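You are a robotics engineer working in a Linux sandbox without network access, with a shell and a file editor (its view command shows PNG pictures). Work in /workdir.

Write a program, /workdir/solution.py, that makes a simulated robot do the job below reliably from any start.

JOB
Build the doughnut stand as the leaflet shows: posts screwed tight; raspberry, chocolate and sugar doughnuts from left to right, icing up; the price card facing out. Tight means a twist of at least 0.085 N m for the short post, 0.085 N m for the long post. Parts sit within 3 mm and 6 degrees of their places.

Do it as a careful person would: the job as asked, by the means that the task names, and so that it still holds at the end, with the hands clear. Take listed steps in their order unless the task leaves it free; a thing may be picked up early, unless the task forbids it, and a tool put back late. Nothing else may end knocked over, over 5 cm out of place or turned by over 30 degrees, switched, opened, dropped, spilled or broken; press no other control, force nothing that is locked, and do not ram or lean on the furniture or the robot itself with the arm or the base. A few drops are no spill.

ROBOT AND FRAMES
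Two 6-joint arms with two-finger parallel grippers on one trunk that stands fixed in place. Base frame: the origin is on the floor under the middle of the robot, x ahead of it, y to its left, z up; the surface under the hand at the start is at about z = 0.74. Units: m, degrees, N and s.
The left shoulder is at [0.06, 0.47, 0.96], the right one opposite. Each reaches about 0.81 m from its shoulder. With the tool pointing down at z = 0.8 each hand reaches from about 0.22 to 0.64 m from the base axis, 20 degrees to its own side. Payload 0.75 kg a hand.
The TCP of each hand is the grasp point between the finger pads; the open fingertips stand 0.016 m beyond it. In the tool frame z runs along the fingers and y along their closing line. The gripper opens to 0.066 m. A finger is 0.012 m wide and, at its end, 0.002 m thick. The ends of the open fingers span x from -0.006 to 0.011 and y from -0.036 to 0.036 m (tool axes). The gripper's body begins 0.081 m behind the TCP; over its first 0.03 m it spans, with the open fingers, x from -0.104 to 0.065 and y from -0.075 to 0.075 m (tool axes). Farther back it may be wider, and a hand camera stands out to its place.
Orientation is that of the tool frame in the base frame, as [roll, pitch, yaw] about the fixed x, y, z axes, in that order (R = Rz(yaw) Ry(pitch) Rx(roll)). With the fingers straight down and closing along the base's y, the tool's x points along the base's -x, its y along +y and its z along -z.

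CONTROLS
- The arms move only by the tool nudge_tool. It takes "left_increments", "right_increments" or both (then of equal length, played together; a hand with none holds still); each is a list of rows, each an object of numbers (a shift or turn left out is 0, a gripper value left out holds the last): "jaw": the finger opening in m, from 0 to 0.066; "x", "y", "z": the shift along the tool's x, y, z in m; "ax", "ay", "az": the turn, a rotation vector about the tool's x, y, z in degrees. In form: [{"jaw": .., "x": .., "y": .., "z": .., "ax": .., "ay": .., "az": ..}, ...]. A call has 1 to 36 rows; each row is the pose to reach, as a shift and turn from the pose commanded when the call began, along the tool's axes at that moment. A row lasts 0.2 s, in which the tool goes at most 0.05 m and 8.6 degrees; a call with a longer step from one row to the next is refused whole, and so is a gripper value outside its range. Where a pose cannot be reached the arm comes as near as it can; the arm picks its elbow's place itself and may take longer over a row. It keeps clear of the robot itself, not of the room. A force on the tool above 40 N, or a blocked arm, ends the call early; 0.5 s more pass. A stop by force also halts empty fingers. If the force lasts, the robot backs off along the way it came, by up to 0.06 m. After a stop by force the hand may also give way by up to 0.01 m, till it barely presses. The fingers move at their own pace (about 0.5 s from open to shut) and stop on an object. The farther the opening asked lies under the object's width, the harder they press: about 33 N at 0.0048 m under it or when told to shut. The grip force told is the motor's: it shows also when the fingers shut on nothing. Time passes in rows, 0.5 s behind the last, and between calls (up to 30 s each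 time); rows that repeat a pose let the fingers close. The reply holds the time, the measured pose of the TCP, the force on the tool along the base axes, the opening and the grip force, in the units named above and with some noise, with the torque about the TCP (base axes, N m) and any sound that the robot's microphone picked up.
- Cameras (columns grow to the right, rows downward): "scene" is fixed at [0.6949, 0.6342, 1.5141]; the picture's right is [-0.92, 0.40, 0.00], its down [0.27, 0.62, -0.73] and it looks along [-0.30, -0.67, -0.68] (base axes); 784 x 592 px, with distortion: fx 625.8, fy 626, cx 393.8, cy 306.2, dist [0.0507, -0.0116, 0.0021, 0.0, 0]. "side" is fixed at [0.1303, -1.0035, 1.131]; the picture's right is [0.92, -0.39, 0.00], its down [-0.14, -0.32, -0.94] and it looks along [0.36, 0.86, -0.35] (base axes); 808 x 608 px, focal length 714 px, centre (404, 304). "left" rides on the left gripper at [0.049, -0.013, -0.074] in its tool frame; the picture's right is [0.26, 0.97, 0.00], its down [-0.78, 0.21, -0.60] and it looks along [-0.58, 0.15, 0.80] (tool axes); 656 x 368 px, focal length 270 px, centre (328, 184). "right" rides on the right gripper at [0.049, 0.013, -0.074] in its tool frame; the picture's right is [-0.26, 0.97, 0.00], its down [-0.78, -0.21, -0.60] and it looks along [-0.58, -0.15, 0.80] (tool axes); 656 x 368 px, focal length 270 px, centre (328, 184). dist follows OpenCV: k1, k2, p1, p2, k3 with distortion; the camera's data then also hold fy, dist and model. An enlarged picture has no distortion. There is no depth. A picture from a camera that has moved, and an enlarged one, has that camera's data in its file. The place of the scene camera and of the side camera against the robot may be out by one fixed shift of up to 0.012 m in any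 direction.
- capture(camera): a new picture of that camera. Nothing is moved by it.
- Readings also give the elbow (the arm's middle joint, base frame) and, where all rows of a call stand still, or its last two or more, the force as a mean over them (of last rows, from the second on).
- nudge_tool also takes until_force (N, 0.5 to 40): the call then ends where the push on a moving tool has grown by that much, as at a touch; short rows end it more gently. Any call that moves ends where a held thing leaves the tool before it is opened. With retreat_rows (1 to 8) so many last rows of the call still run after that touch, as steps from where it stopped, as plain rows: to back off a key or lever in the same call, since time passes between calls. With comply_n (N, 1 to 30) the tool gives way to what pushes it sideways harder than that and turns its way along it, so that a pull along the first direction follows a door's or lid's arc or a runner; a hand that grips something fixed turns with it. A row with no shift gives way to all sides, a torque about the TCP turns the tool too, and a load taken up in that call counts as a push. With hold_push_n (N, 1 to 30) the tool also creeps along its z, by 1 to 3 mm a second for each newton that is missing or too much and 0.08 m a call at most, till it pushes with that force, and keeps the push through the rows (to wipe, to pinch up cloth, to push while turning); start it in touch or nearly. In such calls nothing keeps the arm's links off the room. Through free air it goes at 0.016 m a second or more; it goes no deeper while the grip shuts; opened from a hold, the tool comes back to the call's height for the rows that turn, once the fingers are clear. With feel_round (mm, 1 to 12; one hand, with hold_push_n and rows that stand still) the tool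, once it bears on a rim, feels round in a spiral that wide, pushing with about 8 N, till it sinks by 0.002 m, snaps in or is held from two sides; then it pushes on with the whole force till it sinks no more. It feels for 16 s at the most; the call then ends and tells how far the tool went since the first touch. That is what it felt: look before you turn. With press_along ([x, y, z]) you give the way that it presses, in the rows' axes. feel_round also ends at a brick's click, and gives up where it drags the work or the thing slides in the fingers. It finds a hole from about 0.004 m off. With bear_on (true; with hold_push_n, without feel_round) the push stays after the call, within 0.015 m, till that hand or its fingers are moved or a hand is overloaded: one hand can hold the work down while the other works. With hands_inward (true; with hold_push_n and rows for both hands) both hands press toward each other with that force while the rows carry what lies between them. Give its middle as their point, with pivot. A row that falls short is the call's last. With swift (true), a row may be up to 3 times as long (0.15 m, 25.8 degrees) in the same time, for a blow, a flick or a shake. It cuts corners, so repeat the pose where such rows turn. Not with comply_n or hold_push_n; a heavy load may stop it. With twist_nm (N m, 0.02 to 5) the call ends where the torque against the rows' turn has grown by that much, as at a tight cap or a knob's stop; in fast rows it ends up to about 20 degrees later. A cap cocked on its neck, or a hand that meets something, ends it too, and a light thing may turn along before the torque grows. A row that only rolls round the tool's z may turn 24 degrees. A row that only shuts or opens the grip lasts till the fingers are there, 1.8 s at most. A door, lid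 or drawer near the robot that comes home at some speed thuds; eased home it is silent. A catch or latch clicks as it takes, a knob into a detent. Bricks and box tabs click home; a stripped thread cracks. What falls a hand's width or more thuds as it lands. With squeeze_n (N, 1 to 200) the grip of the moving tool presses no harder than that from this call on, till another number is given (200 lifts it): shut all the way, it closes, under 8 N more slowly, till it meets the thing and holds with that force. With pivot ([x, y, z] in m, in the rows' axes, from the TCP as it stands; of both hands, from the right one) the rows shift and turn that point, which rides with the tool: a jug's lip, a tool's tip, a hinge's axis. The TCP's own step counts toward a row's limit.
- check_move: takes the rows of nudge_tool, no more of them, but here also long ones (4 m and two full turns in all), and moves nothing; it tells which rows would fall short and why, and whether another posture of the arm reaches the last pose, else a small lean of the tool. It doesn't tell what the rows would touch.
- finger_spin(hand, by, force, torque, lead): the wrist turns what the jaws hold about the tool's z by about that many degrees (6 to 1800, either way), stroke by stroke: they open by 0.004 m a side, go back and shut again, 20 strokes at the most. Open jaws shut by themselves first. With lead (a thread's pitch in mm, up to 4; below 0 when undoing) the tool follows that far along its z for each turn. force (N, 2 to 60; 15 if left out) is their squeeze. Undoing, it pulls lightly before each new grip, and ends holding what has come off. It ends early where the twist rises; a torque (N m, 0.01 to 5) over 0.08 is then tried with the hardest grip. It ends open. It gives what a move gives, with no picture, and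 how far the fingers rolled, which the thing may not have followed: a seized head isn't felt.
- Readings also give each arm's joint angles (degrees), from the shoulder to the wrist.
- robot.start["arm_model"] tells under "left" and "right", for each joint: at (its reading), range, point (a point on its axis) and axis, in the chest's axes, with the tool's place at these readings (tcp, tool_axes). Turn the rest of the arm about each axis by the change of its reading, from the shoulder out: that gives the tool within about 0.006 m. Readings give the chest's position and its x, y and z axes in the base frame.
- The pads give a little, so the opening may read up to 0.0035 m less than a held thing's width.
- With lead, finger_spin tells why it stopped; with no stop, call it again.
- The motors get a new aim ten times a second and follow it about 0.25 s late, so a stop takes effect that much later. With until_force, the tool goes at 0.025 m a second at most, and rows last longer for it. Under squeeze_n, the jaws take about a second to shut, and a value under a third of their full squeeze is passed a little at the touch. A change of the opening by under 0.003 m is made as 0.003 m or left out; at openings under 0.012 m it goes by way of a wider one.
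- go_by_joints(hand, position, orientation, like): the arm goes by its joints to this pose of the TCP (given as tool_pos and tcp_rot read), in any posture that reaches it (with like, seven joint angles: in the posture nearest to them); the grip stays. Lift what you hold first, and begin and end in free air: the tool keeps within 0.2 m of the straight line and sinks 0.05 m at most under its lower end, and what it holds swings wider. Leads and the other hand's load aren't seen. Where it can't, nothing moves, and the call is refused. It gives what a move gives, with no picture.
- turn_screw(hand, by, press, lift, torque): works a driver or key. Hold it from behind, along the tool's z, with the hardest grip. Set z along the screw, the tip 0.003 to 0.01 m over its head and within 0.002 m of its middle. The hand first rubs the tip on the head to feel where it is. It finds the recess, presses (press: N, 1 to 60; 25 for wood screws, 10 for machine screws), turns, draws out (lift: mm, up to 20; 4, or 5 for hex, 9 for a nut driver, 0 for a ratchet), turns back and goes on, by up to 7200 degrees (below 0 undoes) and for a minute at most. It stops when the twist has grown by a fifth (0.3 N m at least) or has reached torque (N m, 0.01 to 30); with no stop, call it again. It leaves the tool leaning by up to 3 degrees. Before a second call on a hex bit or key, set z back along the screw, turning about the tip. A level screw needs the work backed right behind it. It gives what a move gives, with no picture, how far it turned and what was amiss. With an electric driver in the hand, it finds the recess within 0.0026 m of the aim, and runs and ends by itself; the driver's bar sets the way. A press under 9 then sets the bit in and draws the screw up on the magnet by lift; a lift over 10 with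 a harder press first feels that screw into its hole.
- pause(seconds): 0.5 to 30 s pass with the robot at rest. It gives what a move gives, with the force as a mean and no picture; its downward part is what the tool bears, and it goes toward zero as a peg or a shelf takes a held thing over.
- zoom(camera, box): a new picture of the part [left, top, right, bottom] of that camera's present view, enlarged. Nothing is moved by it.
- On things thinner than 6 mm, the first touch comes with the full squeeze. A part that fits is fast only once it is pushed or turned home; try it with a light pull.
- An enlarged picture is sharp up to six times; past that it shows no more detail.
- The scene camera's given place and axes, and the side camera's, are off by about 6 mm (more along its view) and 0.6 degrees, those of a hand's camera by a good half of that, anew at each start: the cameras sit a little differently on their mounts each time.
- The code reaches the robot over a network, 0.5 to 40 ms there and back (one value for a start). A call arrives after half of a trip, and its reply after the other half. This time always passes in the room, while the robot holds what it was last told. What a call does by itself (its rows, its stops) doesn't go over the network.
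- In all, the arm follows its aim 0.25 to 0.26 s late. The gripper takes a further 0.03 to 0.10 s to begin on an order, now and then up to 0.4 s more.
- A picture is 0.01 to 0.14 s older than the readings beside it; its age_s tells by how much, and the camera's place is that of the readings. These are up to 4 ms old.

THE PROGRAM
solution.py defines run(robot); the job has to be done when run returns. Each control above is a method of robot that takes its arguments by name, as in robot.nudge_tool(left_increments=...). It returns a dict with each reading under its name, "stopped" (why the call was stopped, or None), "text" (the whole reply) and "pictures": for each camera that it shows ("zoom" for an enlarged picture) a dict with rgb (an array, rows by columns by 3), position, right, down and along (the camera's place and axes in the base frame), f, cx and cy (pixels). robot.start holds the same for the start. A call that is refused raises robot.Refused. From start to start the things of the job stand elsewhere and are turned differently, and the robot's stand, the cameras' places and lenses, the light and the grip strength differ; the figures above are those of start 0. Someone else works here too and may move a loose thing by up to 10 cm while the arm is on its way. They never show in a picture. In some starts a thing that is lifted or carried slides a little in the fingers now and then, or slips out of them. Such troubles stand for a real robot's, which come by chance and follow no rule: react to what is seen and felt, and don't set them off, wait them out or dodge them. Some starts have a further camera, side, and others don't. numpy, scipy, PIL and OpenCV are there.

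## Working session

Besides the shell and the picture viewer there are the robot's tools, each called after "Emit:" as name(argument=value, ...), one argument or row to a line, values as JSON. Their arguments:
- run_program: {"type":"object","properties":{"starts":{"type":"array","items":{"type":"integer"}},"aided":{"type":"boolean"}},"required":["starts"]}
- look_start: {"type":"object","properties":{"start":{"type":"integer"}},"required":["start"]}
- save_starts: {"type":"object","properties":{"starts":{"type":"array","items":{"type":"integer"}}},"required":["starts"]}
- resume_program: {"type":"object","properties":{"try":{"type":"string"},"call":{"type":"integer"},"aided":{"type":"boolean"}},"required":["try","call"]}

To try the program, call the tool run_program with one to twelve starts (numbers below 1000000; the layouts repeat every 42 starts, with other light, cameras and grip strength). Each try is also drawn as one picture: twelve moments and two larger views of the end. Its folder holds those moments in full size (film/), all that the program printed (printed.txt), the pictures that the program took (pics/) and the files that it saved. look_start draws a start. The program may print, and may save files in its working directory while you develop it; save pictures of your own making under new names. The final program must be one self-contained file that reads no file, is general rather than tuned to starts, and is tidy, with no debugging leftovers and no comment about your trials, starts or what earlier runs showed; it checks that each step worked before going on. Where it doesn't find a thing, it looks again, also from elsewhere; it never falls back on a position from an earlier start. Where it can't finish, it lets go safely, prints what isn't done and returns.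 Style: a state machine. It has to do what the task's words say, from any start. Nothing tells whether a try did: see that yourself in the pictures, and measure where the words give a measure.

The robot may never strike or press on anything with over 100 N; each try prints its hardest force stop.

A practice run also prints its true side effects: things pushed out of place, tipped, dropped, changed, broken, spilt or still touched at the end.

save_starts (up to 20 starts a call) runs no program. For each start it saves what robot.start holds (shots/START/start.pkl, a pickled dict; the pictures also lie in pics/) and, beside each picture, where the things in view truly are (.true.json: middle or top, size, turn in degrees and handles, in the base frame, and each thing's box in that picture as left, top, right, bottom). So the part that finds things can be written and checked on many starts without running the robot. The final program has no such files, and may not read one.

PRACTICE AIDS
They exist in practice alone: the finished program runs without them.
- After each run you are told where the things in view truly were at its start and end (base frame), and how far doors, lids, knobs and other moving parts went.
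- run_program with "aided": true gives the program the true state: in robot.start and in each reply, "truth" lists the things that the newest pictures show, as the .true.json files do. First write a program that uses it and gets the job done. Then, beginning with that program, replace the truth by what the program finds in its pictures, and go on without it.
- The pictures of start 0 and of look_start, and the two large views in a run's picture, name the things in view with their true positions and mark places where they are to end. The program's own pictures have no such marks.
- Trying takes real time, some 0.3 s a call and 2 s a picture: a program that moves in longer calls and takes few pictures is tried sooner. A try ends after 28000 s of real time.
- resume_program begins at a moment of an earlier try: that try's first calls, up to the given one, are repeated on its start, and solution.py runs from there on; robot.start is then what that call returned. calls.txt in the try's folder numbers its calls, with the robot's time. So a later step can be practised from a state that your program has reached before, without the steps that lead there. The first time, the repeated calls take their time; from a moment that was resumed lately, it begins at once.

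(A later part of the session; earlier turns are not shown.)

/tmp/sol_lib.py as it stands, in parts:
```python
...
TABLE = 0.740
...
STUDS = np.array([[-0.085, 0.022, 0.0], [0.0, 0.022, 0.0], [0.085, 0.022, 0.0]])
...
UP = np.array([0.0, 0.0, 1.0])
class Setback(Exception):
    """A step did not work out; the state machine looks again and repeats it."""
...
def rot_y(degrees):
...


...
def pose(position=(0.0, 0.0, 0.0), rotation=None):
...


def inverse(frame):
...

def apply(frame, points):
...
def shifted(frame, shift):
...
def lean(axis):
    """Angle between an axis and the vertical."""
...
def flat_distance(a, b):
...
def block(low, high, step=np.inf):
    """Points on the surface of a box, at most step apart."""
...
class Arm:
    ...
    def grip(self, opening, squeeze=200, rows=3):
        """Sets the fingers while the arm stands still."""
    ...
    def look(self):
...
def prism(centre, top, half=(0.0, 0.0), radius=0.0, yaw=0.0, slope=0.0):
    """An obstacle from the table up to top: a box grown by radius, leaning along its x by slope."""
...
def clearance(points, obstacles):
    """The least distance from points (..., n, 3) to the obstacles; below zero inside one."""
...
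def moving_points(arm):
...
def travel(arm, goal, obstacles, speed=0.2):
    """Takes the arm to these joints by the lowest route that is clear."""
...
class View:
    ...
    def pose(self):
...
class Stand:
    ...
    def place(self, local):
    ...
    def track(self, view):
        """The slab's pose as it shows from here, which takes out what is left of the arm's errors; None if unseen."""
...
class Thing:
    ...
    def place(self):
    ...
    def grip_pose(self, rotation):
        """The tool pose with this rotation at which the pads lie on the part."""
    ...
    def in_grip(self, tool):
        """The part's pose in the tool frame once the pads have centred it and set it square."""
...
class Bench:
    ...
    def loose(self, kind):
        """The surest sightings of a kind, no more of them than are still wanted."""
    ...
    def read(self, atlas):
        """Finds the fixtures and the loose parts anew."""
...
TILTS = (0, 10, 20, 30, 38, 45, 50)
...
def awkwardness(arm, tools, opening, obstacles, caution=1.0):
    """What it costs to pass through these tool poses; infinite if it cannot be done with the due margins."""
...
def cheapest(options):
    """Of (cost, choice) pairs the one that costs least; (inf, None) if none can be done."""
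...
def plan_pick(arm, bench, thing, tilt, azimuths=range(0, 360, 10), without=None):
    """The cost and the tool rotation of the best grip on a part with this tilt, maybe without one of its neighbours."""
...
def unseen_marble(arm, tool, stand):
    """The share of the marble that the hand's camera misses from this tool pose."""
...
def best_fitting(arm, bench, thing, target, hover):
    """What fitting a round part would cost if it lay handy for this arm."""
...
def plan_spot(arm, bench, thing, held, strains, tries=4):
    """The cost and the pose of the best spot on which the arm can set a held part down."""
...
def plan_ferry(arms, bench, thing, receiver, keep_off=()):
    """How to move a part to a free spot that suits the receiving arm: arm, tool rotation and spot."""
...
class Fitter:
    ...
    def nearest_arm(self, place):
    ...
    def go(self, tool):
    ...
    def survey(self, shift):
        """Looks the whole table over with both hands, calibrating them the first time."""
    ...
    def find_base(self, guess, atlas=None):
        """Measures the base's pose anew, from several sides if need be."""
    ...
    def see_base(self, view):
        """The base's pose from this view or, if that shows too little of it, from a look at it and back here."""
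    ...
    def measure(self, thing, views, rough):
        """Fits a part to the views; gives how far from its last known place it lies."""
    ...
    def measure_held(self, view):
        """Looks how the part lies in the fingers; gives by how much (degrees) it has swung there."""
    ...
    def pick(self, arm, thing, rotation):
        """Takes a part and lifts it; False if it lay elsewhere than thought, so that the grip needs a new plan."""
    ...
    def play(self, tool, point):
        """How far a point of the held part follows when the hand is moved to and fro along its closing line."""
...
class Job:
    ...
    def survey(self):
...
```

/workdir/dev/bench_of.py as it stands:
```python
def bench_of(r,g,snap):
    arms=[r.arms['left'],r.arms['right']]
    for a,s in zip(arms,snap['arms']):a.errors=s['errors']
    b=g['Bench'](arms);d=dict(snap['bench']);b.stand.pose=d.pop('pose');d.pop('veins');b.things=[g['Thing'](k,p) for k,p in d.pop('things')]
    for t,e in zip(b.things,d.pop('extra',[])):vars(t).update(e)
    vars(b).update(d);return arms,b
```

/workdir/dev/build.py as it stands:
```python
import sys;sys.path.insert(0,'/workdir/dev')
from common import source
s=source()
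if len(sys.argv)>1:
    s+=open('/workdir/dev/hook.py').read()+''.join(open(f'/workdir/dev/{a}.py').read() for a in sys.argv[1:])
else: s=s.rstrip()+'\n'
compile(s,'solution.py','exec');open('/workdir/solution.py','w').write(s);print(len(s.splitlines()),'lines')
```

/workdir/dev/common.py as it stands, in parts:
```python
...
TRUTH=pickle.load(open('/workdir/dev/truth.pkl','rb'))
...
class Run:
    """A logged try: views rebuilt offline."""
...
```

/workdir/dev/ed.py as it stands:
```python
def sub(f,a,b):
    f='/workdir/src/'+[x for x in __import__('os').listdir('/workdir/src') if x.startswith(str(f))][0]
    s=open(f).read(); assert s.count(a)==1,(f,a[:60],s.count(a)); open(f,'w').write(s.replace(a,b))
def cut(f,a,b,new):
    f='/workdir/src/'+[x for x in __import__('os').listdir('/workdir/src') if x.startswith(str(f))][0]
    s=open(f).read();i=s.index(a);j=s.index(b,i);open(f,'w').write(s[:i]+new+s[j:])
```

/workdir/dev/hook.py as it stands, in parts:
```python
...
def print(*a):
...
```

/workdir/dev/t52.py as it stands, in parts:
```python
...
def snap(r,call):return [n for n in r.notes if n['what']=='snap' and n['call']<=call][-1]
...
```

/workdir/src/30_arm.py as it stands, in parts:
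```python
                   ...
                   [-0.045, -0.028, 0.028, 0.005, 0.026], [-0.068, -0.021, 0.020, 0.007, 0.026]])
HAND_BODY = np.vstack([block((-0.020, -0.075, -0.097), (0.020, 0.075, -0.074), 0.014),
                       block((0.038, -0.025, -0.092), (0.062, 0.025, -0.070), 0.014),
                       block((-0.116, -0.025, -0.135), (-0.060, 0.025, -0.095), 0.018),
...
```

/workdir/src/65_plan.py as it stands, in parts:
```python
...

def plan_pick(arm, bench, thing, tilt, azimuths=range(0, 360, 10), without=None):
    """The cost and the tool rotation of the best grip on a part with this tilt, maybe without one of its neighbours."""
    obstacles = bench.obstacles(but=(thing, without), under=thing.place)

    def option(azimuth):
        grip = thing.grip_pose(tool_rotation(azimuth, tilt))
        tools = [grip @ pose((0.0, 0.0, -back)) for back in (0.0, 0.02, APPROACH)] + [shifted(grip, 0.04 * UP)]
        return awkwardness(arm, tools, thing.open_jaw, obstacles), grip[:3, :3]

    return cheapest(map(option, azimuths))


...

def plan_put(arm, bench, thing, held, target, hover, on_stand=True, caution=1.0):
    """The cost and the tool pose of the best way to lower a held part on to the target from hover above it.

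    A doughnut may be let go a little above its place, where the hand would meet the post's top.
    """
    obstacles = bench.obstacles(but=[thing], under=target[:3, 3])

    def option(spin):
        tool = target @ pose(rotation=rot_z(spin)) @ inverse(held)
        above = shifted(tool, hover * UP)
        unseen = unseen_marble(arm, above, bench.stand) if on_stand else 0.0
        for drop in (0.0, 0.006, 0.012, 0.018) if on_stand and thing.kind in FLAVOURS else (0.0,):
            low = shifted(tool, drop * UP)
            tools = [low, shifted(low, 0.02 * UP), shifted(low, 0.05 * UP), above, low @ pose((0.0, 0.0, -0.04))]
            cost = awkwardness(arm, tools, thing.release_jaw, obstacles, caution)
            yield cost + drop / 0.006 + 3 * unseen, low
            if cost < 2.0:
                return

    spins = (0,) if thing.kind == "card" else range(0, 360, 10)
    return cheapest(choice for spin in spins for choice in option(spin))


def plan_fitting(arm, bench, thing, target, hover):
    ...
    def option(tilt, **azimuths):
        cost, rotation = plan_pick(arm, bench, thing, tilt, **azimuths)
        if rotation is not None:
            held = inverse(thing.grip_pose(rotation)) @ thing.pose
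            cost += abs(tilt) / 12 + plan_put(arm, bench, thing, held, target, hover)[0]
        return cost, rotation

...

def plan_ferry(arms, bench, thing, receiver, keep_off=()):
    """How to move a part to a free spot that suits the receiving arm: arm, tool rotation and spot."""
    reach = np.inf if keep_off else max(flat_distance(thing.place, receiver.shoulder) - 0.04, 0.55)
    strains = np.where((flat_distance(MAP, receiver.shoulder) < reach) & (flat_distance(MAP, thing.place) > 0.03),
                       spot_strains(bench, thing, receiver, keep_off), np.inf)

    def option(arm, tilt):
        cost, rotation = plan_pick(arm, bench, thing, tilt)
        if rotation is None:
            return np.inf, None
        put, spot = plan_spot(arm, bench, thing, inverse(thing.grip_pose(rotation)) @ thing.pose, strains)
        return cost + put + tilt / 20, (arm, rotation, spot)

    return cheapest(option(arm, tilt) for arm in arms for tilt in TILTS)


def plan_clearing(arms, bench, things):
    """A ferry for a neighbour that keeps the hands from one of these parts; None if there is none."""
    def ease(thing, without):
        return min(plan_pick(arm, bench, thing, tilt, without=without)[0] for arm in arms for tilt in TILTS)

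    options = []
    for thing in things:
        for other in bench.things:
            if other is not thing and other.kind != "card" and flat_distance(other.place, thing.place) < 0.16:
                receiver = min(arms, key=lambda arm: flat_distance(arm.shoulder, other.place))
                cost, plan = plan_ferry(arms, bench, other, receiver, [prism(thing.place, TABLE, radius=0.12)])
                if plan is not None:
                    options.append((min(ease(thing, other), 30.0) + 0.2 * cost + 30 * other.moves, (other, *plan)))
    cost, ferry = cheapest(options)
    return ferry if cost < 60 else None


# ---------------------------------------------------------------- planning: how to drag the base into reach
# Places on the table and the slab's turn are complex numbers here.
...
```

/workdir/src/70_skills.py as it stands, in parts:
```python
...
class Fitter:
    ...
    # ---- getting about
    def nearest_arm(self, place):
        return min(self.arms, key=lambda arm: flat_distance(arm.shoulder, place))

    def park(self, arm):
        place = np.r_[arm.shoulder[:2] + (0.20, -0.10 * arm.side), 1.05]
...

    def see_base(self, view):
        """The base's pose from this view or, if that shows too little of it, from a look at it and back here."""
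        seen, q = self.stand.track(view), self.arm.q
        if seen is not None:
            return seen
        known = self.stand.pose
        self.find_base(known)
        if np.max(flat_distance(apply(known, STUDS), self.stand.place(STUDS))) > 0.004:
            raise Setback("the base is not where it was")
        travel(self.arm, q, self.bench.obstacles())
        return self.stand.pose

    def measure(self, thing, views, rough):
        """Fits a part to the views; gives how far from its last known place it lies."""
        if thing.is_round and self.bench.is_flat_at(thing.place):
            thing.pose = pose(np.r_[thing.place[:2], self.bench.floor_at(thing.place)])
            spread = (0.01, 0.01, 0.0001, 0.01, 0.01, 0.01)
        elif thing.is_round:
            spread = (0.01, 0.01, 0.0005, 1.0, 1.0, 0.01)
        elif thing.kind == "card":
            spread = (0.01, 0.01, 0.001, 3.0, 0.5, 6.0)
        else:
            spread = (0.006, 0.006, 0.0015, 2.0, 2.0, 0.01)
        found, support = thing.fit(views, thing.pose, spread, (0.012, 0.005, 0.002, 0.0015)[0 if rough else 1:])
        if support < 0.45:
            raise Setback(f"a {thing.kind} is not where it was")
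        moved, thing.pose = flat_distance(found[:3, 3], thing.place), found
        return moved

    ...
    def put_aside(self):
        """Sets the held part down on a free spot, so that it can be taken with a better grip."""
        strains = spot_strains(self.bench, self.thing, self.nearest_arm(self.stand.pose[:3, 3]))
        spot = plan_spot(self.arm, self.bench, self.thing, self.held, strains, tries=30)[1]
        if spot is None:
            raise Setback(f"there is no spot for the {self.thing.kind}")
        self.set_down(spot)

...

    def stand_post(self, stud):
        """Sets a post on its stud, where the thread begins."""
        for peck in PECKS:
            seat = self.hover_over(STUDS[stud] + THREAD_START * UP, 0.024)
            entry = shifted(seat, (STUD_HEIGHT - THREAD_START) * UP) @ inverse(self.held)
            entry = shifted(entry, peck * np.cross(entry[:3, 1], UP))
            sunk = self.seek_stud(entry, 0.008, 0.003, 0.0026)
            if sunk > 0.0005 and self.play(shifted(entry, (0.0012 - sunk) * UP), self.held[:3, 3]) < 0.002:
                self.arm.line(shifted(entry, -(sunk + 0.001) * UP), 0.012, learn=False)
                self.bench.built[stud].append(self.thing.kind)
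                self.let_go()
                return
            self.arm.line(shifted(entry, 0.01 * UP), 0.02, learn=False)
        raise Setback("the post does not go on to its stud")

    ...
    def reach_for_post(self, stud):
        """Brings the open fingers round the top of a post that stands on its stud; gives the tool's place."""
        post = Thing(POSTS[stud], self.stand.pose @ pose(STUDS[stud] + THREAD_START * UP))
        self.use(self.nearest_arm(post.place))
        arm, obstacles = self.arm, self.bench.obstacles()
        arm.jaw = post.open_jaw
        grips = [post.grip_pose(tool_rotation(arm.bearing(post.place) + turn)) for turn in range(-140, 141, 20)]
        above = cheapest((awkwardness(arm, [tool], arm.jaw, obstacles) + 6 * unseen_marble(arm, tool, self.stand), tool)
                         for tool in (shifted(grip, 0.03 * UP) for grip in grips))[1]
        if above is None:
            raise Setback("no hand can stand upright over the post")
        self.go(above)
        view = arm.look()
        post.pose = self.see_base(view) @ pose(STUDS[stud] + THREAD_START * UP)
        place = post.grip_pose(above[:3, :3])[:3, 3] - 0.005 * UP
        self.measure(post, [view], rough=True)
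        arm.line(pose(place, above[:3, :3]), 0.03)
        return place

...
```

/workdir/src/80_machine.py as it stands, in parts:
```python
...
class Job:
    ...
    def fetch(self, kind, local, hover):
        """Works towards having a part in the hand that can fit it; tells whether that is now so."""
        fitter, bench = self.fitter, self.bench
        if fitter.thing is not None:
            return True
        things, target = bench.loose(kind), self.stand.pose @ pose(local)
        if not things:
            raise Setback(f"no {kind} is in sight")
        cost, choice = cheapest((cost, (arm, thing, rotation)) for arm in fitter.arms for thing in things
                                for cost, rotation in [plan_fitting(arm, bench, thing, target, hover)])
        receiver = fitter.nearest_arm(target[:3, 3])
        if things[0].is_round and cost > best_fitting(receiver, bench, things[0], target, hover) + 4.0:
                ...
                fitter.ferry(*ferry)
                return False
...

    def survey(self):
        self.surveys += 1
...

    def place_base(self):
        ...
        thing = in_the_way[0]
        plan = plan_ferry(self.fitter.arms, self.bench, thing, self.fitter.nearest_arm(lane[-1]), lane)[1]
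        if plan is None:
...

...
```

```bash
cd /workdir/dev && cat > e.py <<'E'
from ed import *
sub(30,'''HAND_BODY = np.vstack([block((-0.020, -0.075, -0.097), (0.020, 0.075, -0.074), 0.014),
                       block((0.038, -0.025, -0.092), (0.062, 0.025, -0.070), 0.014),''','''HAND_BODY = np.vstack([block((-0.020, -0.075, -0.097), (0.020, 0.075, -0.078), 0.014),
                       block((0.038, -0.025, -0.097), (0.065, 0.025, -0.082), 0.014),
                       block((0.043, -0.025, -0.082), (0.056, 0.025, -0.073), 0.014),''')
sub(65,'''            held = inverse(thing.grip_pose(rotation)) @ thing.pose
            cost +=''','''            held = thing.in_grip(thing.grip_pose(rotation))
            cost +=''')
sub(65,'''put, spot = plan_spot(arm, bench, thing, inverse(thing.grip_pose(rotation)) @ thing.pose, strains)''','''put, spot = plan_spot(arm, bench, thing, thing.in_grip(thing.grip_pose(rotation)), strains)''')
sub(65,'''def plan_put(''','''def plan_glance(arm, bench):
    """A tool pose close to the present one from which more of the marble shows."""
    obstacles = bench.obstacles()
    tools = [shifted(arm.tool, (x, y, 0.03)) @ pose(rotation=rot_y(tilt))
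             for x in (-0.03, 0.0, 0.03) for y in (-0.03, 0.0, 0.03) for tilt in (0, 10)]
    return cheapest((awkwardness(arm, [tool], arm.opening, obstacles) + 30 * unseen_marble(arm, tool, bench.stand), tool)
                    for tool in tools if clearance(apply(tool, moving_points(arm)), obstacles) > 0.01)[1]


def plan_put(''')
cut(70,'''    def see_base(self, view):''','''    def measure(self''','''    def see_base(self, view):
        """The base's pose from this view or, if that shows too little of it, from another look and back here."""
        seen, q, known = self.stand.track(view), self.arm.q, self.stand.pose
        if seen is not None:
            return seen
        glance = plan_glance(self.arm, self.bench)
        if glance is not None:
            self.go(glance)
            seen = self.stand.track(self.arm.look())
        if seen is None:
            self.find_base(known)
            seen = self.stand.pose
            if np.max(flat_distance(apply(known, STUDS), apply(seen, STUDS))) > 0.004:
                raise Setback("the base is not where it was")
        travel(self.arm, q, self.bench.obstacles())
        return seen

''')
sub(70,'''            if sunk > 0.0005 and self.play(shifted(entry, (0.0012 - sunk) * UP), self.held[:3, 3]) < 0.002:
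''','''            if (0.0005 < sunk < 0.006 and self.play(shifted(entry, (0.0012 - sunk) * UP), self.held[:3, 3]) < 0.0018
                    and self.stands_over(seat)):
''')
sub(70,'''    def stand_post(self, stud):''','''    def stands_over(self, seat):
        """Whether the held part shows upright and over this place."""
        self.measure_held(self.arm.look())
        part = self.arm.tool @ self.held
        return flat_distance(part[:3, 3], seat[:3, 3]) < 0.0045 and lean(part[:3, 2]) < 6.0

    def stand_post(self, stud):''')
E
python3 e.py; cd ..; python3 - <<'E'
import glob,re
for f in sorted(glob.glob('runs/0*_*/trace.txt')):
    L=open(f).read().split('\n');picks=0;last=None
    for i,l in enumerate(L):
        w=l.split()[3:]
        if w[:1]==['pick']:picks+=1;last=l
        if 'STOP' in l and 'left the tool' in l or 'slipped' in l:
            at=[x for x in L[i:i+4] if '   at ' in x]
            print(f[5:16],'pick#',picks,' '.join(last.split()[4:7]) if last else '',last and last.split()[0],l.split()[0],at[0].split('at ')[1][:110] if at else '')
E
```

```text
021_start1/ pick# 5 left short post 844s 1127s take_post < tighten < posts < work
021_start1/ pick# 5 left short post 844s 1226s take_post < tighten < posts < work
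022_start21 pick# 15 left chocolate [ 1354s 1384s check_stop < send < follow < line < thread_ring < doughnuts < work
029_start3/ pick# 1 left disc [392. 192s 205s send < follow < glide < travel < go < set_down < ferry < place_base < work
029_start8/ pick# 2 left disc [364. 182s 194s send < follow < glide < travel < go < set_down < ferry < place_base < work
033_start11 pick# 5 left disc [612. 363s 377s send < follow < line < pick < fetch < discs < work
033_start15 pick# 18 right sugar [ 1343s 1358s send < follow < glide < travel < go < set_down < ferry < fetch < doughnuts < work
034_start14 pick# 18 left chocolate [332.9 1455s 1478s send < follow < line < pick < fetch < doughnuts < work
035_start16 pick# 1 left disc [456. 233s 319s send < haul < drag < place_base < work
```

```bash
cd /workdir/dev && python3 t52.py | head -8 | cut -c1-230; python3 - <<'E'
from common import *
for n in range(32):
    T=TRUTH[n];T=T if isinstance(T,list) else list(T.values())
    S={'l':np.array([.06,.47]),'r':np.array([.06,-.47])}
    far=sorted([(round(min(np.linalg.norm(np.array(t['centre'][:2])-s) for s in S.values()),3),t['name'].split()[-2][:4],tuple(t['centre'][:2])) for t in T if 'base' not in t['name']],reverse=True)[:1]
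    print(n,*far[0],end=' | ')
print({t['name'] for t in T})
E
```

```text
[0.74 0.25 0.74] [ 0.78 -0.04  0.74] [0.64 0.3  0.74]
38 -50 reachxx.x | 38 -40 reachx..x | 38 -30 reachx... | 38 -20 reachx... | 38 -10 reachx... | 38 0 reachx... | 38 10 reachxx.x | 
45 -50 reachx..x | 45 -40 spare 0(j1) room -1 (t0 o4) | 45 -30 spare 3(j1) room -0 (t0 o4) | 45 -20 spare 4(j1) room 1 (t0 o4) | 45 -10 spare 4(j1) room 2 (t0 o4) | 45 0 spare 2(j1) room 2 (t0 o4) | 45 10 reachx... | 
50 -50 reachx... | 50 -40 spare 2(j1) room -8 (t0 o4) | 50 -30 spare 5(j1) room -8 (t0 o4) | 50 -20 reach..x. | 50 -10 spare 3(j4) room -8 (t0 o4) | 50 0 spare 3(j1) room -8 (t0 o4) | 50 10 reachx... | 
55 -50 reachx... | 55 -40 spare 3(j1) room -18 (t0 o4) | 55 -30 reach..x. | 55 -20 reachxxxx | 55 -10 reach..x. | 55 0 spare 4(j1) room -17 (t0 o4) | 55 10 reachx... | 
60 -50 reachx... | 60 -40 spare 0(j3) room -27 (t0 o4) | 60 -30 reachxxx. | 60 -20 reachxxxx | 60 -10 reachxxxx | 60 0 reach.xx. | 60 10 reachx... | 
[ -0.     0.     0.04 180.     0.    -0.25]
0 spare 22(j1) room 5 (t0 o10) [ 47.64  47.29  63.83   0.05  68.73 -16.65]
0 0.673 slat (0.572, 0.033) | 1 0.692 suga (0.747, -0.386) | 2 0.606 shor (0.621, 0.241) | 3 0.629 slat (0.555, 0.082) | 4 0.62 shor (0.665, 0.334) | 5 0.682 rasp (0.706, -0.252) | 6 0.591 slat (0.632, 0.323) | 7 0.598 slat (0.655, 0.409) | 8 0.674 suga (0.711, -0.296) | 9 0.601 suga (0.66, -0.433) | 10 0.643 suga (0.696, -0.375) | 11 0.707 suga (0.728, -0.239) | 12 0.715 slat (0.663, -0.086) | 13 0.723 suga (0.735, -0.211) | 14 0.676 slat (0.646, 0.132) | 15 0.598 rasp (0.635, -0.305) | 16 0.589 shor (0.601, 0.236) | 17 0.648 slat (0.562, 0.06) | 18 0.597 slat (0.435, -0.006) | 19 0.611 shor (0.618, 0.22) | 20 0.71 slat (0.62, -0.033) | 21 0.648 slat (0.614, 0.134) | 22 0.637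 slat (0.603, 0.136) | 23 0.703 rasp (0.746, -0.316) | 24 0.664 slat (0.709, 0.328) | 25 0.714 slat (0.647, 0.064) | 26 0.661 rasp (0.634, -0.143) | 27 0.715 slat (0.742, 0.254) | 28 0.662 suga (0.716, -0.379) | 29 0.651 suga (0.693, -0.316) | 30 0.594 suga (0.653, -0.501) | 31 0.662 suga (0.722, -0.459) | {'mini chocolate doughnut', 'mini sugar doughnut', 'short post', 'price card', 'mini raspberry doughnut', 'slate disc', 'marble stand base'}
```

```bash
cd /workdir/dev && cat > e.py <<'E'
from ed import *
sub(65,'''def plan_pick(arm, bench, thing, tilt, azimuths=range(0, 360, 10), without=None):
    """The cost and the tool rotation of the best grip on a part with this tilt, maybe without one of its neighbours."""
    obstacles = bench.obstacles(but=(thing, without), under=thing.place)
''','''def plan_pick(arm, bench, thing, tilt, azimuths=range(0, 360, 10), without=(), caution=1.0):
    """The cost and the tool rotation of the best grip on a part with this tilt, maybe without some of its neighbours."""
    obstacles = bench.obstacles(but=(thing, *without), under=thing.place)
''')
sub(65,'''return awkwardness(arm, tools, thing.open_jaw, obstacles), grip[:3, :3]''','''return awkwardness(arm, tools, thing.open_jaw, obstacles, caution), grip[:3, :3]''')
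sub(65,'''def plan_ferry(arms, bench, thing, receiver, keep_off=()):''','''def plan_ferry(arms, bench, thing, receiver, keep_off=(), caution=1.0):''')
sub(65,'''        cost, rotation = plan_pick(arm, bench, thing, tilt)
        if rotation is None:
            return np.inf, None
        put''','''        cost, rotation = plan_pick(arm, bench, thing, tilt, caution=caution)
        if rotation is None:
            return np.inf, None
        put''')
cut(65,'''def plan_clearing(''','''# ---------------------------------------------------------------- planning: how to drag''','''def nearest_arm(arms, place):
    return min(arms, key=lambda arm: flat_distance(arm.shoulder, place))


def plan_clearing(arms, bench, thing, caution):
    """The cost of a ferry for a neighbour that keeps the hands from this part, and the neighbour with that ferry."""
    def ease(without):
        return min(plan_pick(arm, bench, thing, tilt, without=without, caution=caution)[0] for arm in arms for tilt in TILTS)

    def option(other):
        keep_off = [prism(thing.place, TABLE, radius=0.12)]
        cost, plan = plan_ferry(arms, bench, other, nearest_arm(arms, other.place), keep_off, caution)
        return cost + 10 * other.moves, plan and (other, *plan)

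    in_the_way = sorted((other for other in bench.things if other is not thing and other.kind != "card"
                         and flat_distance(other.place, thing.place) < 0.16),
                        key=lambda other: -flat_distance(other.place, thing.place))
    for other in list(in_the_way):
        if ease([rest for rest in in_the_way if rest is not other]) < np.inf:
            in_the_way.remove(other)
    return cheapest(map(option, in_the_way)) if ease(in_the_way) < np.inf else (np.inf, None)


def plan_detour(arms, bench, things, receiver):
    """A ferry that brings one of these parts within the receiving arm's grasp; with narrow margins if need be."""
    for caution in (1.0, 0.1):
        options = [(cost + 3 * thing.moves, (thing, *plan)) for thing in things if thing.kind != "card"
                   for cost, plan in [plan_ferry(arms, bench, thing, receiver, caution=caution)] if plan]
        ferry = cheapest(options or [plan_clearing(arms, bench, thing, caution) for thing in things])[1]
        if ferry is not None:
            return ferry
    return None


''')
sub(70,'''    def nearest_arm(self, place):
        return min(self.arms, key=lambda arm: flat_distance(arm.shoulder, place))

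''','')
sub(70,'self.nearest_arm(self.stand.pose[:3, 3])','nearest_arm(self.arms, self.stand.pose[:3, 3])')
sub(70,'self.nearest_arm(post.place)','nearest_arm(self.arms, post.place)')
sub(80,'self.fitter.nearest_arm(lane[-1])','nearest_arm(self.fitter.arms, lane[-1])')
cut(80,'''        receiver = fitter.nearest_arm(target''','''    def survey(self):''','''        receiver, ferry = nearest_arm(fitter.arms, target[:3, 3]), None
        if choice is None:
            ferry = plan_detour(fitter.arms, bench, things, receiver)
            if ferry is None:
                raise Setback(f"no {kind} can be brought to the stand")
        elif things[0].is_round and not choice[1].moves and cost > best_fitting(receiver, bench, things[0], target, hover) + 4.0:
            ferry = cheapest((cost, (thing, *plan)) for thing in things if not thing.moves
                             for cost, plan in [plan_ferry(fitter.arms, bench, thing, receiver)] if plan)[1]
        if ferry is None:
            return fitter.pick(*choice)
        fitter.ferry(*ferry)
        return False

''')
E
python3 e.py && cat > t54.py <<'E'
from t52 import *
import time
for name,calls in(('036_start27',(196,218,240,259)),('036_start14',(205,214,232))):
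    r=Run(name,globals())
    for c in calls:
        arms,b=bench_of(r,globals(),snap(r,c));t0=time.time();f=plan_detour(arms,b,b.loose('disc'),arms[0])
        print(name,c,f and(f[0].kind,f[0].place,f[1].hand,round(lean(f[2][:,2])),f[3][:2,3]),round(time.time()-t0,1))
E
python3 t54.py; cd ..; python3 dev/build.py none
```

```text
036_start27 196 ('short post', array([0.64, 0.3 , 0.75]), 'left', 10, array([0.56, 0.46])) 1.9
036_start27 218 ('short post', array([0.64, 0.3 , 0.75]), 'left', 10, array([0.52, 0.47])) 1.9
036_start27 240 ('short post', array([0.64, 0.24, 0.75]), 'left', 20, array([0.38, 0.3 ])) 1.1
036_start27 259 ('disc', array([0.74, 0.25, 0.74]), 'left', 45, array([0.61, 0.58])) 0.3
036_start14 205 ('disc', array([0.48, 0.26, 0.74]), 'left', 0, array([0.46, 0.28])) 1.2
036_start14 214 ('disc', array([0.69, 0.28, 0.74]), 'left', 30, array([0.48, 0.29])) 0.2
036_start14 232 ('disc', array([0.69, 0.28, 0.74]), 'left', 20, array([0.62, 0.5 ])) 0.3
2496 lines
```

Emit:
run_program(
  starts=[23,12,18,1,13,2,19,27],
  aided=true,
)

```text
start 23: the program ran to its end; ended at 1857 s after 1240 calls; force stops 0; side effects: none; picture: runs/037_start23/film.png
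truly, at the start (base frame, m): marble stand base middle [0.525, 0.038, 0.762], turned 177.0 degrees; price card middle [0.361, 0.221, 0.775], turned -80.0 degrees; slate disc middle [0.374, 0.386, 0.744], turned 157.0 degrees; mini raspberry doughnut middle [0.449, -0.355, 0.756], turned 85.0 degrees; mini raspberry doughnut middle [0.746, -0.316, 0.75], turned -33.0 degrees; mini raspberry doughnut middle [0.322, -0.51, 0.75], turned -129.0 degrees; slate disc middle [0.456, 0.237, 0.744], turned 3.0 degrees; mini chocolate doughnut middle [0.365, -0.347, 0.756], turned -74.0 degrees; mini chocolate doughnut middle [0.542, -0.278, 0.756], turned -7.0 degrees; mini chocolate doughnut middle [0.526, -0.447, 0.756], turned 60.0 degrees; mini chocolate doughnut middle [0.457, -0.27, 0.756], turned 127.0 degrees; slate disc middle [0.454, -0.114, 0.744], turned -69.0 degrees; mini sugar doughnut middle [0.441, -0.44, 0.756], turned -166.0 degrees; mini sugar doughnut middle [0.743, -0.451, 0.75], turned -40.0 degrees; mini sugar doughnut middle [0.577, -0.364, 0.756], turned -43.0 degrees; short post middle [0.599, 0.261, 0.79], turned -122.0 degrees
truly, at the end (base frame, m): marble stand base middle [0.371, 0.019, 0.762], turned -90.0 degrees; price card middle [0.323, 0.018, 0.791], turned -90.0 degrees; slate disc middle [0.393, 0.019, 0.772], turned 144.0 degrees; mini raspberry doughnut middle [0.394, 0.103, 0.787], turned 95.0 degrees; mini raspberry doughnut middle [0.393, 0.103, 0.829], turned -13.0 degrees; mini raspberry doughnut middle [0.392, 0.104, 0.808], turned 180.0 degrees; slate disc middle [0.393, 0.103, 0.772], turned -20.0 degrees; mini chocolate doughnut middle [0.393, 0.018, 0.85], turned -45.0 degrees; mini chocolate doughnut middle [0.394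, 0.018, 0.787], turned 21.0 degrees; mini chocolate doughnut middle [0.393, 0.018, 0.808], turned 111.0 degrees; mini chocolate doughnut middle [0.392, 0.018, 0.829], turned 157.0 degrees; slate disc middle [0.393, -0.066, 0.772], turned -45.0 degrees; mini sugar doughnut middle [0.393, -0.068, 0.808], turned -97.0 degrees; mini sugar doughnut middle [0.394, -0.067, 0.829], turned -8.0 degrees; mini sugar doughnut middle [0.393, -0.066, 0.787], turned 7.0 degrees; short post middle [0.393, -0.066, 0.819], turned -174.0 degrees
437s Setback in DISCS: the left arm was stopped: stopped in row 6 (left hand): the held thing left the tool; the commanded pose is now the measured one
calls 1240 t 1857.2 views 204 cpu 93 MB 439

start 12: the program ran to its end; ended at 1543 s after 1000 calls; force stops 0; side effects: none; picture: runs/037_start12/film.png
truly, at the start (base frame, m): marble stand base middle [0.474, 0.026, 0.762], turned 93.0 degrees; price card middle [0.361, 0.228, 0.775], turned -99.0 degrees; slate disc middle [0.349, 0.076, 0.744], turned -79.0 degrees; mini raspberry doughnut middle [0.47, -0.322, 0.756], turned 102.0 degrees; mini raspberry doughnut middle [0.649, -0.254, 0.756], turned -104.0 degrees; mini raspberry doughnut middle [0.342, -0.499, 0.75], turned 170.0 degrees; slate disc middle [0.663, -0.086, 0.744], turned -143.0 degrees; mini chocolate doughnut middle [0.387, -0.34, 0.756], turned -57.0 degrees; mini chocolate doughnut middle [0.535, -0.22, 0.756], turned 10.0 degrees; mini chocolate doughnut middle [0.572, -0.386, 0.756], turned 77.0 degrees; mini chocolate doughnut middle [0.452, -0.239, 0.756], turned 144.0 degrees; slate disc middle [0.692, 0.301, 0.744], turned -41.0 degrees; mini sugar doughnut middle [0.489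, -0.405, 0.756], turned -149.0 degrees; mini sugar doughnut middle [0.693, -0.412, 0.754], turned -95.0 degrees; mini sugar doughnut middle [0.553, -0.303, 0.756], turned -15.0 degrees; short post middle [0.553, 0.281, 0.79], turned -123.0 degrees
truly, at the end (base frame, m): marble stand base middle [0.356, 0.032, 0.762], turned 92.0 degrees; price card middle [0.404, 0.033, 0.791], turned 92.0 degrees; slate disc middle [0.337, -0.054, 0.772], turned 23.0 degrees; mini raspberry doughnut middle [0.336, -0.054, 0.808], turned 108.0 degrees; mini raspberry doughnut middle [0.337, -0.052, 0.829], turned -73.0 degrees; mini raspberry doughnut middle [0.338, -0.054, 0.787], turned -117.0 degrees; slate disc middle [0.332, 0.117, 0.772], turned -115.0 degrees; mini chocolate doughnut middle [0.335, 0.033, 0.808], turned -25.0 degrees; mini chocolate doughnut middle [0.334, 0.032, 0.85], turned -8.0 degrees; mini chocolate doughnut middle [0.334, 0.032, 0.829], turned 111.0 degrees; mini chocolate doughnut middle [0.334, 0.031, 0.787], turned 166.0 degrees; slate disc middle [0.333, 0.032, 0.772], turned -69.0 degrees; mini sugar doughnut middle [0.331, 0.116, 0.787], turned -156.0 degrees; mini sugar doughnut middle [0.332, 0.117, 0.829], turned 0.0 degrees; mini sugar doughnut middle [0.331, 0.117, 0.808], turned -6.0 degrees; short post middle [0.337, -0.053, 0.819], turned -78.0 degrees
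calls 1000 t 1543.1 views 167 cpu 75 MB 428

start 18: the program ran to its end; ended at 1607 s after 1026 calls; force stops 0; side effects: none; picture: runs/037_start18/film.png
truly, at the start (base frame, m): marble stand base middle [0.588, 0.048, 0.762], turned 93.0 degrees; price card middle [0.287, 0.319, 0.775], turned -71.0 degrees; slate disc middle [0.356, 0.463, 0.744], turned 131.0 degrees; mini raspberry doughnut middle [0.393, -0.252, 0.756], turned 95.0 degrees; mini raspberry doughnut middle [0.562, -0.238, 0.756], turned 162.0 degrees; mini raspberry doughnut middle [0.313, -0.489, 0.75], turned -76.0 degrees; slate disc middle [0.312, 0.065, 0.744], turned 80.0 degrees; mini chocolate doughnut middle [0.3, -0.231, 0.756], turned 71.0 degrees; mini chocolate doughnut middle [0.47, -0.16, 0.756], turned 3.0 degrees; mini chocolate doughnut middle [0.485, -0.33, 0.756], turned 70.0 degrees; mini chocolate doughnut middle [0.385, -0.167, 0.756], turned 137.0 degrees; slate disc middle [0.435, -0.006, 0.744], turned 148.0 degrees; mini sugar doughnut middle [0.373, -0.35, 0.756], turned 27.0 degrees; mini sugar doughnut middle [0.601, -0.321, 0.756], turned 126.0 degrees; mini sugar doughnut middle [0.477, -0.245, 0.756], turned -22.0 degrees; short post middle [0.541, 0.346, 0.79], turned -127.0 degrees
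truly, at the end (base frame, m): marble stand base middle [0.441, 0.116, 0.762], turned 80.0 degrees; price card middle [0.488, 0.108, 0.791], turned 80.0 degrees; slate disc middle [0.405, 0.036, 0.772], turned 133.0 degrees; mini raspberry doughnut middle [0.404, 0.036, 0.808], turned 107.0 degrees; mini raspberry doughnut middle [0.405, 0.036, 0.787], turned -165.0 degrees; mini raspberry doughnut middle [0.405, 0.036, 0.829], turned 104.0 degrees; slate disc middle [0.418, 0.12, 0.772], turned 80.0 degrees; mini chocolate doughnut middle [0.418, 0.122, 0.808], turned 104.0 degrees; mini chocolate doughnut middle [0.419, 0.121, 0.829], turned 55.0 degrees; mini chocolate doughnut middle [0.418, 0.122, 0.85], turned 120.0 degrees; mini chocolate doughnut middle [0.418, 0.121, 0.787], turned -174.0 degrees; slate disc middle [0.434, 0.204, 0.772], turned 168.0 degrees; mini sugar doughnut middle [0.435, 0.205, 0.808], turned 68.0 degrees; mini sugar doughnut middle [0.434, 0.204, 0.829], turned -173.0 degrees; mini sugar doughnut middle [0.435, 0.204, 0.787], turned 7.0 degrees; short post middle [0.434, 0.204, 0.819], turned -164.0 degrees
calls 1026 t 1606.9 views 170 cpu 82 MB 428

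start 1: the program ran to its end; ended at 1715 s after 1148 calls; force stops 0; side effects: none; picture: runs/037_start1/film.png
truly, at the start (base frame, m): marble stand base middle [0.503, 0.043, 0.762], turned 23.0 degrees; price card middle [0.327, 0.292, 0.775], turned -88.0 degrees; slate disc middle [0.625, 0.501, 0.744], turned 104.0 degrees; mini raspberry doughnut middle [0.463, -0.232, 0.756], turned 83.0 degrees; mini raspberry doughnut middle [0.631, -0.254, 0.756], turned 150.0 degrees; mini raspberry doughnut middle [0.316, -0.388, 0.75], turned -130.0 degrees; slate disc middle [0.452, 0.312, 0.744], turned -10.0 degrees; mini chocolate doughnut middle [0.36, -0.23, 0.756], turned 58.0 degrees; mini chocolate doughnut middle [0.593, -0.148, 0.756], turned 17.0 degrees; mini chocolate doughnut middle [0.536, -0.327, 0.756], turned 58.0 degrees; mini chocolate doughnut middle [0.474, -0.148, 0.756], turned 125.0 degrees; slate disc middle [0.491, 0.494, 0.744], turned 158.0 degrees; mini sugar doughnut middle [0.426, -0.363, 0.755], turned -155.0 degrees; mini sugar doughnut middle [0.747, -0.386, 0.75], turned -167.0 degrees; mini sugar doughnut middle [0.547, -0.243, 0.756], turned -34.0 degrees; short post middle [0.632, 0.339, 0.79], turned -99.0 degrees
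truly, at the end (base frame, m): marble stand base middle [0.449, 0.141, 0.762], turned 23.0 degrees; price card middle [0.468, 0.097, 0.791], turned 23.0 degrees; slate disc middle [0.519, 0.195, 0.772], turned -13.0 degrees; mini raspberry doughnut middle [0.363, 0.128, 0.808], turned 127.0 degrees; mini raspberry doughnut middle [0.364, 0.129, 0.787], turned -167.0 degrees; mini raspberry doughnut middle [0.364, 0.128, 0.829], turned -74.0 degrees; slate disc middle [0.441, 0.161, 0.772], turned -67.0 degrees; mini chocolate doughnut middle [0.441, 0.162, 0.808], turned 122.0 degrees; mini chocolate doughnut middle [0.442, 0.163, 0.85], turned 42.0 degrees; mini chocolate doughnut middle [0.441, 0.162, 0.829], turned 82.0 degrees; mini chocolate doughnut middle [0.441, 0.163, 0.787], turned 98.0 degrees; slate disc middle [0.363, 0.128, 0.772], turned 91.0 degrees; mini sugar doughnut middle [0.518, 0.194, 0.808], turned -164.0 degrees; mini sugar doughnut middle [0.519, 0.196, 0.829], turned -70.0 degrees; mini sugar doughnut middle [0.519, 0.194, 0.787], turned -50.0 degrees; short post middle [0.363, 0.128, 0.819], turned -152.0 degrees
813s Setback in DOUGHNUTS: a raspberry is not where it was
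calls 1148 t 1715.3 views 201 cpu 82 MB 429

start 13: the program ran to its end; ended at 1294 s after 858 calls; force stops 0; side effects: none; picture: runs/037_start13/film.png
truly, at the start (base frame, m): marble stand base middle [0.356, 0.068, 0.762], turned -75.0 degrees; price card middle [0.297, 0.378, 0.775], turned -70.0 degrees; slate disc middle [0.42, 0.302, 0.744], turned 117.0 degrees; mini raspberry doughnut middle [0.433, -0.242, 0.756], turned 91.0 degrees; mini raspberry doughnut middle [0.657, -0.228, 0.754], turned 167.0 degrees; mini raspberry doughnut middle [0.338, -0.367, 0.756], turned 134.0 degrees; slate disc middle [0.408, 0.42, 0.744], turned -113.0 degrees; mini chocolate doughnut middle [0.348, -0.243, 0.756], turned -68.0 degrees; mini chocolate doughnut middle [0.516, -0.156, 0.756], turned -1.0 degrees; mini chocolate doughnut middle [0.519, -0.326, 0.756], turned 66.0 degrees; mini chocolate doughnut middle [0.431, -0.157, 0.756], turned 133.0 degrees; slate disc middle [0.623, 0.057, 0.744], turned -148.0 degrees; mini sugar doughnut middle [0.434, -0.327, 0.756], turned -160.0 degrees; mini sugar doughnut middle [0.735, -0.211, 0.75], turned -92.0 degrees; mini sugar doughnut middle [0.518, -0.241, 0.756], turned -26.0 degrees; short post middle [0.603, 0.253, 0.79], turned -127.0 degrees
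truly, at the end (base frame, m): marble stand base middle [0.365, 0.056, 0.762], turned -79.0 degrees; price card middle [0.297, 0.378, 0.775], turned -70.0 degrees; slate disc middle [0.386, 0.06, 0.772], turned -32.0 degrees; mini raspberry doughnut middle [0.433, -0.242, 0.756], turned 91.0 degrees; mini raspberry doughnut middle [0.657, -0.228, 0.754], turned 167.0 degrees; mini raspberry doughnut middle [0.338, -0.367, 0.756], turned 134.0 degrees; slate disc middle [0.37, 0.143, 0.772], turned -162.0 degrees; mini chocolate doughnut middle [0.348, -0.243, 0.756], turned -68.0 degrees; mini chocolate doughnut middle [0.516, -0.156, 0.756], turned -1.0 degrees; mini chocolate doughnut middle [0.519, -0.326, 0.756], turned 66.0 degrees; mini chocolate doughnut middle [0.431, -0.157, 0.756], turned 133.0 degrees; slate disc middle [0.403, -0.023, 0.772], turned -144.0 degrees; mini sugar doughnut middle [0.434, -0.327, 0.756], turned -160.0 degrees; mini sugar doughnut middle [0.735, -0.211, 0.75], turned -92.0 degrees; mini sugar doughnut middle [0.518, -0.241, 0.756], turned -26.0 degrees; short post middle [0.602, 0.253, 0.79], turned -122.0 degrees
771s Setback in POSTS: the left arm was stopped: stopped in row 6 (left hand): the held thing left the tool; the commanded pose is now the measured one
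834s Setback in POSTS: no short post is in sight
899s Setback in POSTS: no short post is in sight
964s Setback in POSTS: no short post is in sight
1028s Setback in POSTS: no short post is in sight
1092s Setback in POSTS: no short post is in sight
1157s Setback in POSTS: no short post is in sight
1221s Setback in POSTS: no short post is in sight
1286s Setback in POSTS: no short post is in sight
calls 858 t 1294.3 views 225 cpu 58 MB 428

start 2: the program ran to its end; ended at 1797 s after 1226 calls; force stops 0; side effects: none; picture: runs/037_start2/film.png
truly, at the start (base frame, m): marble stand base middle [0.555, -0.068, 0.762], turned 82.0 degrees; price card middle [0.289, 0.238, 0.775], turned -103.0 degrees; slate disc middle [0.336, 0.082, 0.744], turned -154.0 degrees; mini raspberry doughnut middle [0.402, -0.399, 0.756], turned 85.0 degrees; mini raspberry doughnut middle [0.607, -0.439, 0.756], turned 170.0 degrees; mini raspberry doughnut middle [0.292, -0.539, 0.753], turned -75.0 degrees; slate disc middle [0.456, 0.287, 0.744], turned -85.0 degrees; mini chocolate doughnut middle [0.318, -0.392, 0.756], turned -74.0 degrees; mini chocolate doughnut middle [0.494, -0.321, 0.756], turned -7.0 degrees; mini chocolate doughnut middle [0.48, -0.491, 0.756], turned 60.0 degrees; mini chocolate doughnut middle [0.409, -0.314, 0.756], turned 127.0 degrees; slate disc middle [0.415, 0.396, 0.744], turned -167.0 degrees; mini sugar doughnut middle [0.394, -0.527, 0.756], turned -79.0 degrees; mini sugar doughnut middle [0.587, -0.543, 0.756], turned 42.0 degrees; mini sugar doughnut middle [0.487, -0.406, 0.756], turned -32.0 degrees; short post middle [0.621, 0.241, 0.79], turned -101.0 degrees
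truly, at the end (base frame, m): marble stand base middle [0.395, 0.077, 0.762], turned 63.0 degrees; price card middle [0.438, 0.055, 0.791], turned 63.0 degrees; slate disc middle [0.376, 0.086, 0.772], turned -141.0 degrees; mini raspberry doughnut middle [0.336, 0.009, 0.787], turned 112.0 degrees; mini raspberry doughnut middle [0.337, 0.01, 0.808], turned -121.0 degrees; mini raspberry doughnut middle [0.336, 0.009, 0.829], turned 77.0 degrees; slate disc middle [0.337, 0.011, 0.772], turned -73.0 degrees; mini chocolate doughnut middle [0.375, 0.088, 0.808], turned -38.0 degrees; mini chocolate doughnut middle [0.376, 0.088, 0.829], turned 26.0 degrees; mini chocolate doughnut middle [0.375, 0.088, 0.85], turned 115.0 degrees; mini chocolate doughnut middle [0.376, 0.087, 0.787], turned 138.0 degrees; slate disc middle [0.415, 0.162, 0.772], turned 146.0 degrees; mini sugar doughnut middle [0.415, 0.164, 0.829], turned -21.0 degrees; mini sugar doughnut middle [0.414, 0.162, 0.808], turned 173.0 degrees; mini sugar doughnut middle [0.414, 0.163, 0.787], turned 4.0 degrees; short post middle [0.337, 0.011, 0.819], turned -103.0 degrees
calls 1226 t 1796.9 views 188 cpu 95 MB 472

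start 19: the program ran to its end; ended at 2325 s after 1468 calls; force stops 0; side effects: none; picture: runs/037_start19/film.png
truly, at the start (base frame, m): marble stand base middle [0.503, -0.072, 0.762], turned 40.0 degrees; price card middle [0.305, 0.234, 0.775], turned -96.0 degrees; slate disc middle [0.309, 0.093, 0.744], turned 10.0 degrees; mini raspberry doughnut middle [0.397, -0.372, 0.756], turned 96.0 degrees; mini raspberry doughnut middle [0.614, -0.332, 0.755], turned -109.0 degrees; mini raspberry doughnut middle [0.281, -0.503, 0.755], turned 174.0 degrees; slate disc middle [0.274, 0.003, 0.744], turned 57.0 degrees; mini chocolate doughnut middle [0.312, -0.381, 0.756], turned -63.0 degrees; mini chocolate doughnut middle [0.472, -0.279, 0.756], turned 4.0 degrees; mini chocolate doughnut middle [0.49, -0.448, 0.756], turned 71.0 degrees; mini chocolate doughnut middle [0.388, -0.288, 0.756], turned 138.0 degrees; slate disc middle [0.446, 0.241, 0.744], turned 62.0 degrees; mini sugar doughnut middle [0.406, -0.457, 0.756], turned -155.0 degrees; mini sugar doughnut middle [0.607, -0.44, 0.756], turned -23.0 degrees; mini sugar doughnut middle [0.485, -0.351, 0.756], turned 179.0 degrees; short post middle [0.618, 0.22, 0.79], turned -98.0 degrees
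truly, at the end (base frame, m): marble stand base middle [0.433, 0.116, 0.762], turned 80.0 degrees; price card middle [0.48, 0.107, 0.791], turned 79.0 degrees; slate disc middle [0.426, 0.203, 0.772], turned -1.0 degrees; mini raspberry doughnut middle [0.396, 0.036, 0.787], turned 115.0 degrees; mini raspberry doughnut middle [0.396, 0.036, 0.829], turned 2.0 degrees; mini raspberry doughnut middle [0.397, 0.035, 0.808], turned 25.0 degrees; slate disc middle [0.411, 0.12, 0.772], turned 97.0 degrees; mini chocolate doughnut middle [0.411, 0.121, 0.808], turned -14.0 degrees; mini chocolate doughnut middle [0.411, 0.12, 0.829], turned 22.0 degrees; mini chocolate doughnut middle [0.411, 0.12, 0.85], turned 177.0 degrees; mini chocolate doughnut middle [0.41, 0.12, 0.787], turned -171.0 degrees; slate disc middle [0.396, 0.036, 0.772], turned 91.0 degrees; mini sugar doughnut middle [0.426, 0.203, 0.808], turned -106.0 degrees; mini sugar doughnut middle [0.427, 0.203, 0.829], turned 47.0 degrees; mini sugar doughnut middle [0.426, 0.203, 0.787], turned -121.0 degrees; short post middle [0.396, 0.036, 0.819], turned -35.0 degrees
1137s Setback in DOUGHNUTS: a chocolate is not where it was
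1216s Setback in DOUGHNUTS: a chocolate is not where it was
1295s Setback in DOUGHNUTS: a chocolate is not where it was
1374s Setback in DOUGHNUTS: a chocolate is not where it was
1453s Setback in DOUGHNUTS: a chocolate is not where it was
1530s Setback in DOUGHNUTS: a chocolate is not where it was
1609s Setback in DOUGHNUTS: a chocolate is not where it was
1884s Setback in DOUGHNUTS: a chocolate is not where it was
calls 1468 t 2325.3 views 346 cpu 134 MB 475

start 27: the program ran to its end; ended at 2248 s after 1499 calls; force stops 0; side effects: none; picture: runs/037_start27/film.png
truly, at the start (base frame, m): marble stand base middle [0.438, -0.009, 0.762], turned 83.0 degrees; price card middle [0.486, 0.347, 0.775], turned -89.0 degrees; slate disc middle [0.515, 0.236, 0.744], turned 157.0 degrees; mini raspberry doughnut middle [0.494, -0.318, 0.756], turned 91.0 degrees; mini raspberry doughnut middle [0.664, -0.313, 0.756], turned 158.0 degrees; mini raspberry doughnut middle [0.398, -0.412, 0.756], turned 146.0 degrees; slate disc middle [0.742, 0.254, 0.744], turned 103.0 degrees; mini chocolate doughnut middle [0.395, -0.29, 0.756], turned 131.0 degrees; mini chocolate doughnut middle [0.577, -0.231, 0.756], turned -1.0 degrees; mini chocolate doughnut middle [0.581, -0.4, 0.756], turned 66.0 degrees; mini chocolate doughnut middle [0.492, -0.233, 0.756], turned 133.0 degrees; slate disc middle [0.592, 0.06, 0.744], turned -6.0 degrees; mini sugar doughnut middle [0.496, -0.403, 0.756], turned -160.0 degrees; mini sugar doughnut middle [0.571, -0.504, 0.75], turned -55.0 degrees; mini sugar doughnut middle [0.579, -0.316, 0.756], turned -26.0 degrees; short post middle [0.64, 0.306, 0.79], turned -90.0 degrees
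truly, at the end (base frame, m): marble stand base middle [0.402, 0.071, 0.762], turned 92.0 degrees; price card middle [0.486, 0.347, 0.775], turned -89.0 degrees; slate disc middle [0.383, -0.015, 0.772], turned -172.0 degrees; mini raspberry doughnut middle [0.382, -0.015, 0.808], turned 93.0 degrees; mini raspberry doughnut middle [0.384, -0.014, 0.829], turned -161.0 degrees; mini raspberry doughnut middle [0.384, -0.013, 0.787], turned -171.0 degrees; slate disc middle [0.377, 0.156, 0.772], turned -46.0 degrees; mini chocolate doughnut middle [0.382, 0.07, 0.85], turned -67.0 degrees; mini chocolate doughnut middle [0.38, 0.071, 0.829], turned 2.0 degrees; mini chocolate doughnut middle [0.38, 0.07, 0.787], turned 123.0 degrees; mini chocolate doughnut middle [0.379, 0.069, 0.808], turned 171.0 degrees; slate disc middle [0.38, 0.07, 0.772], turned 36.0 degrees; mini sugar doughnut middle [0.377, -0.112, 0.75], turned -100.0 degrees; mini sugar doughnut middle [0.378, 0.155, 0.808], turned -40.0 degrees; mini sugar doughnut middle [0.377, 0.156, 0.787], turned 104.0 degrees; short post middle [0.382, -0.015, 0.819], turned -95.0 degrees
1121s Setback in DOUGHNUTS: a chocolate is not where it was
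1242s Setback in CENTRE: the right arm was stopped: stopped in row 1 (right hand): the held thing left the tool; the commanded pose is now the measured one
1858s Setback in DOUGHNUTS: no sugar can be brought to the stand
1917s Setback in DOUGHNUTS: no sugar can be brought to the stand
1981s Setback in DOUGHNUTS: no sugar can be brought to the stand
2045s Setback in DOUGHNUTS: no sugar can be brought to the stand
2109s Setback in DOUGHNUTS: no sugar can be brought to the stand
2174s Setback in DOUGHNUTS: no sugar can be brought to the stand
2239s Setback in DOUGHNUTS: no sugar can be brought to the stand
calls 1499 t 2247.6 views 342 cpu 128 MB 490
```

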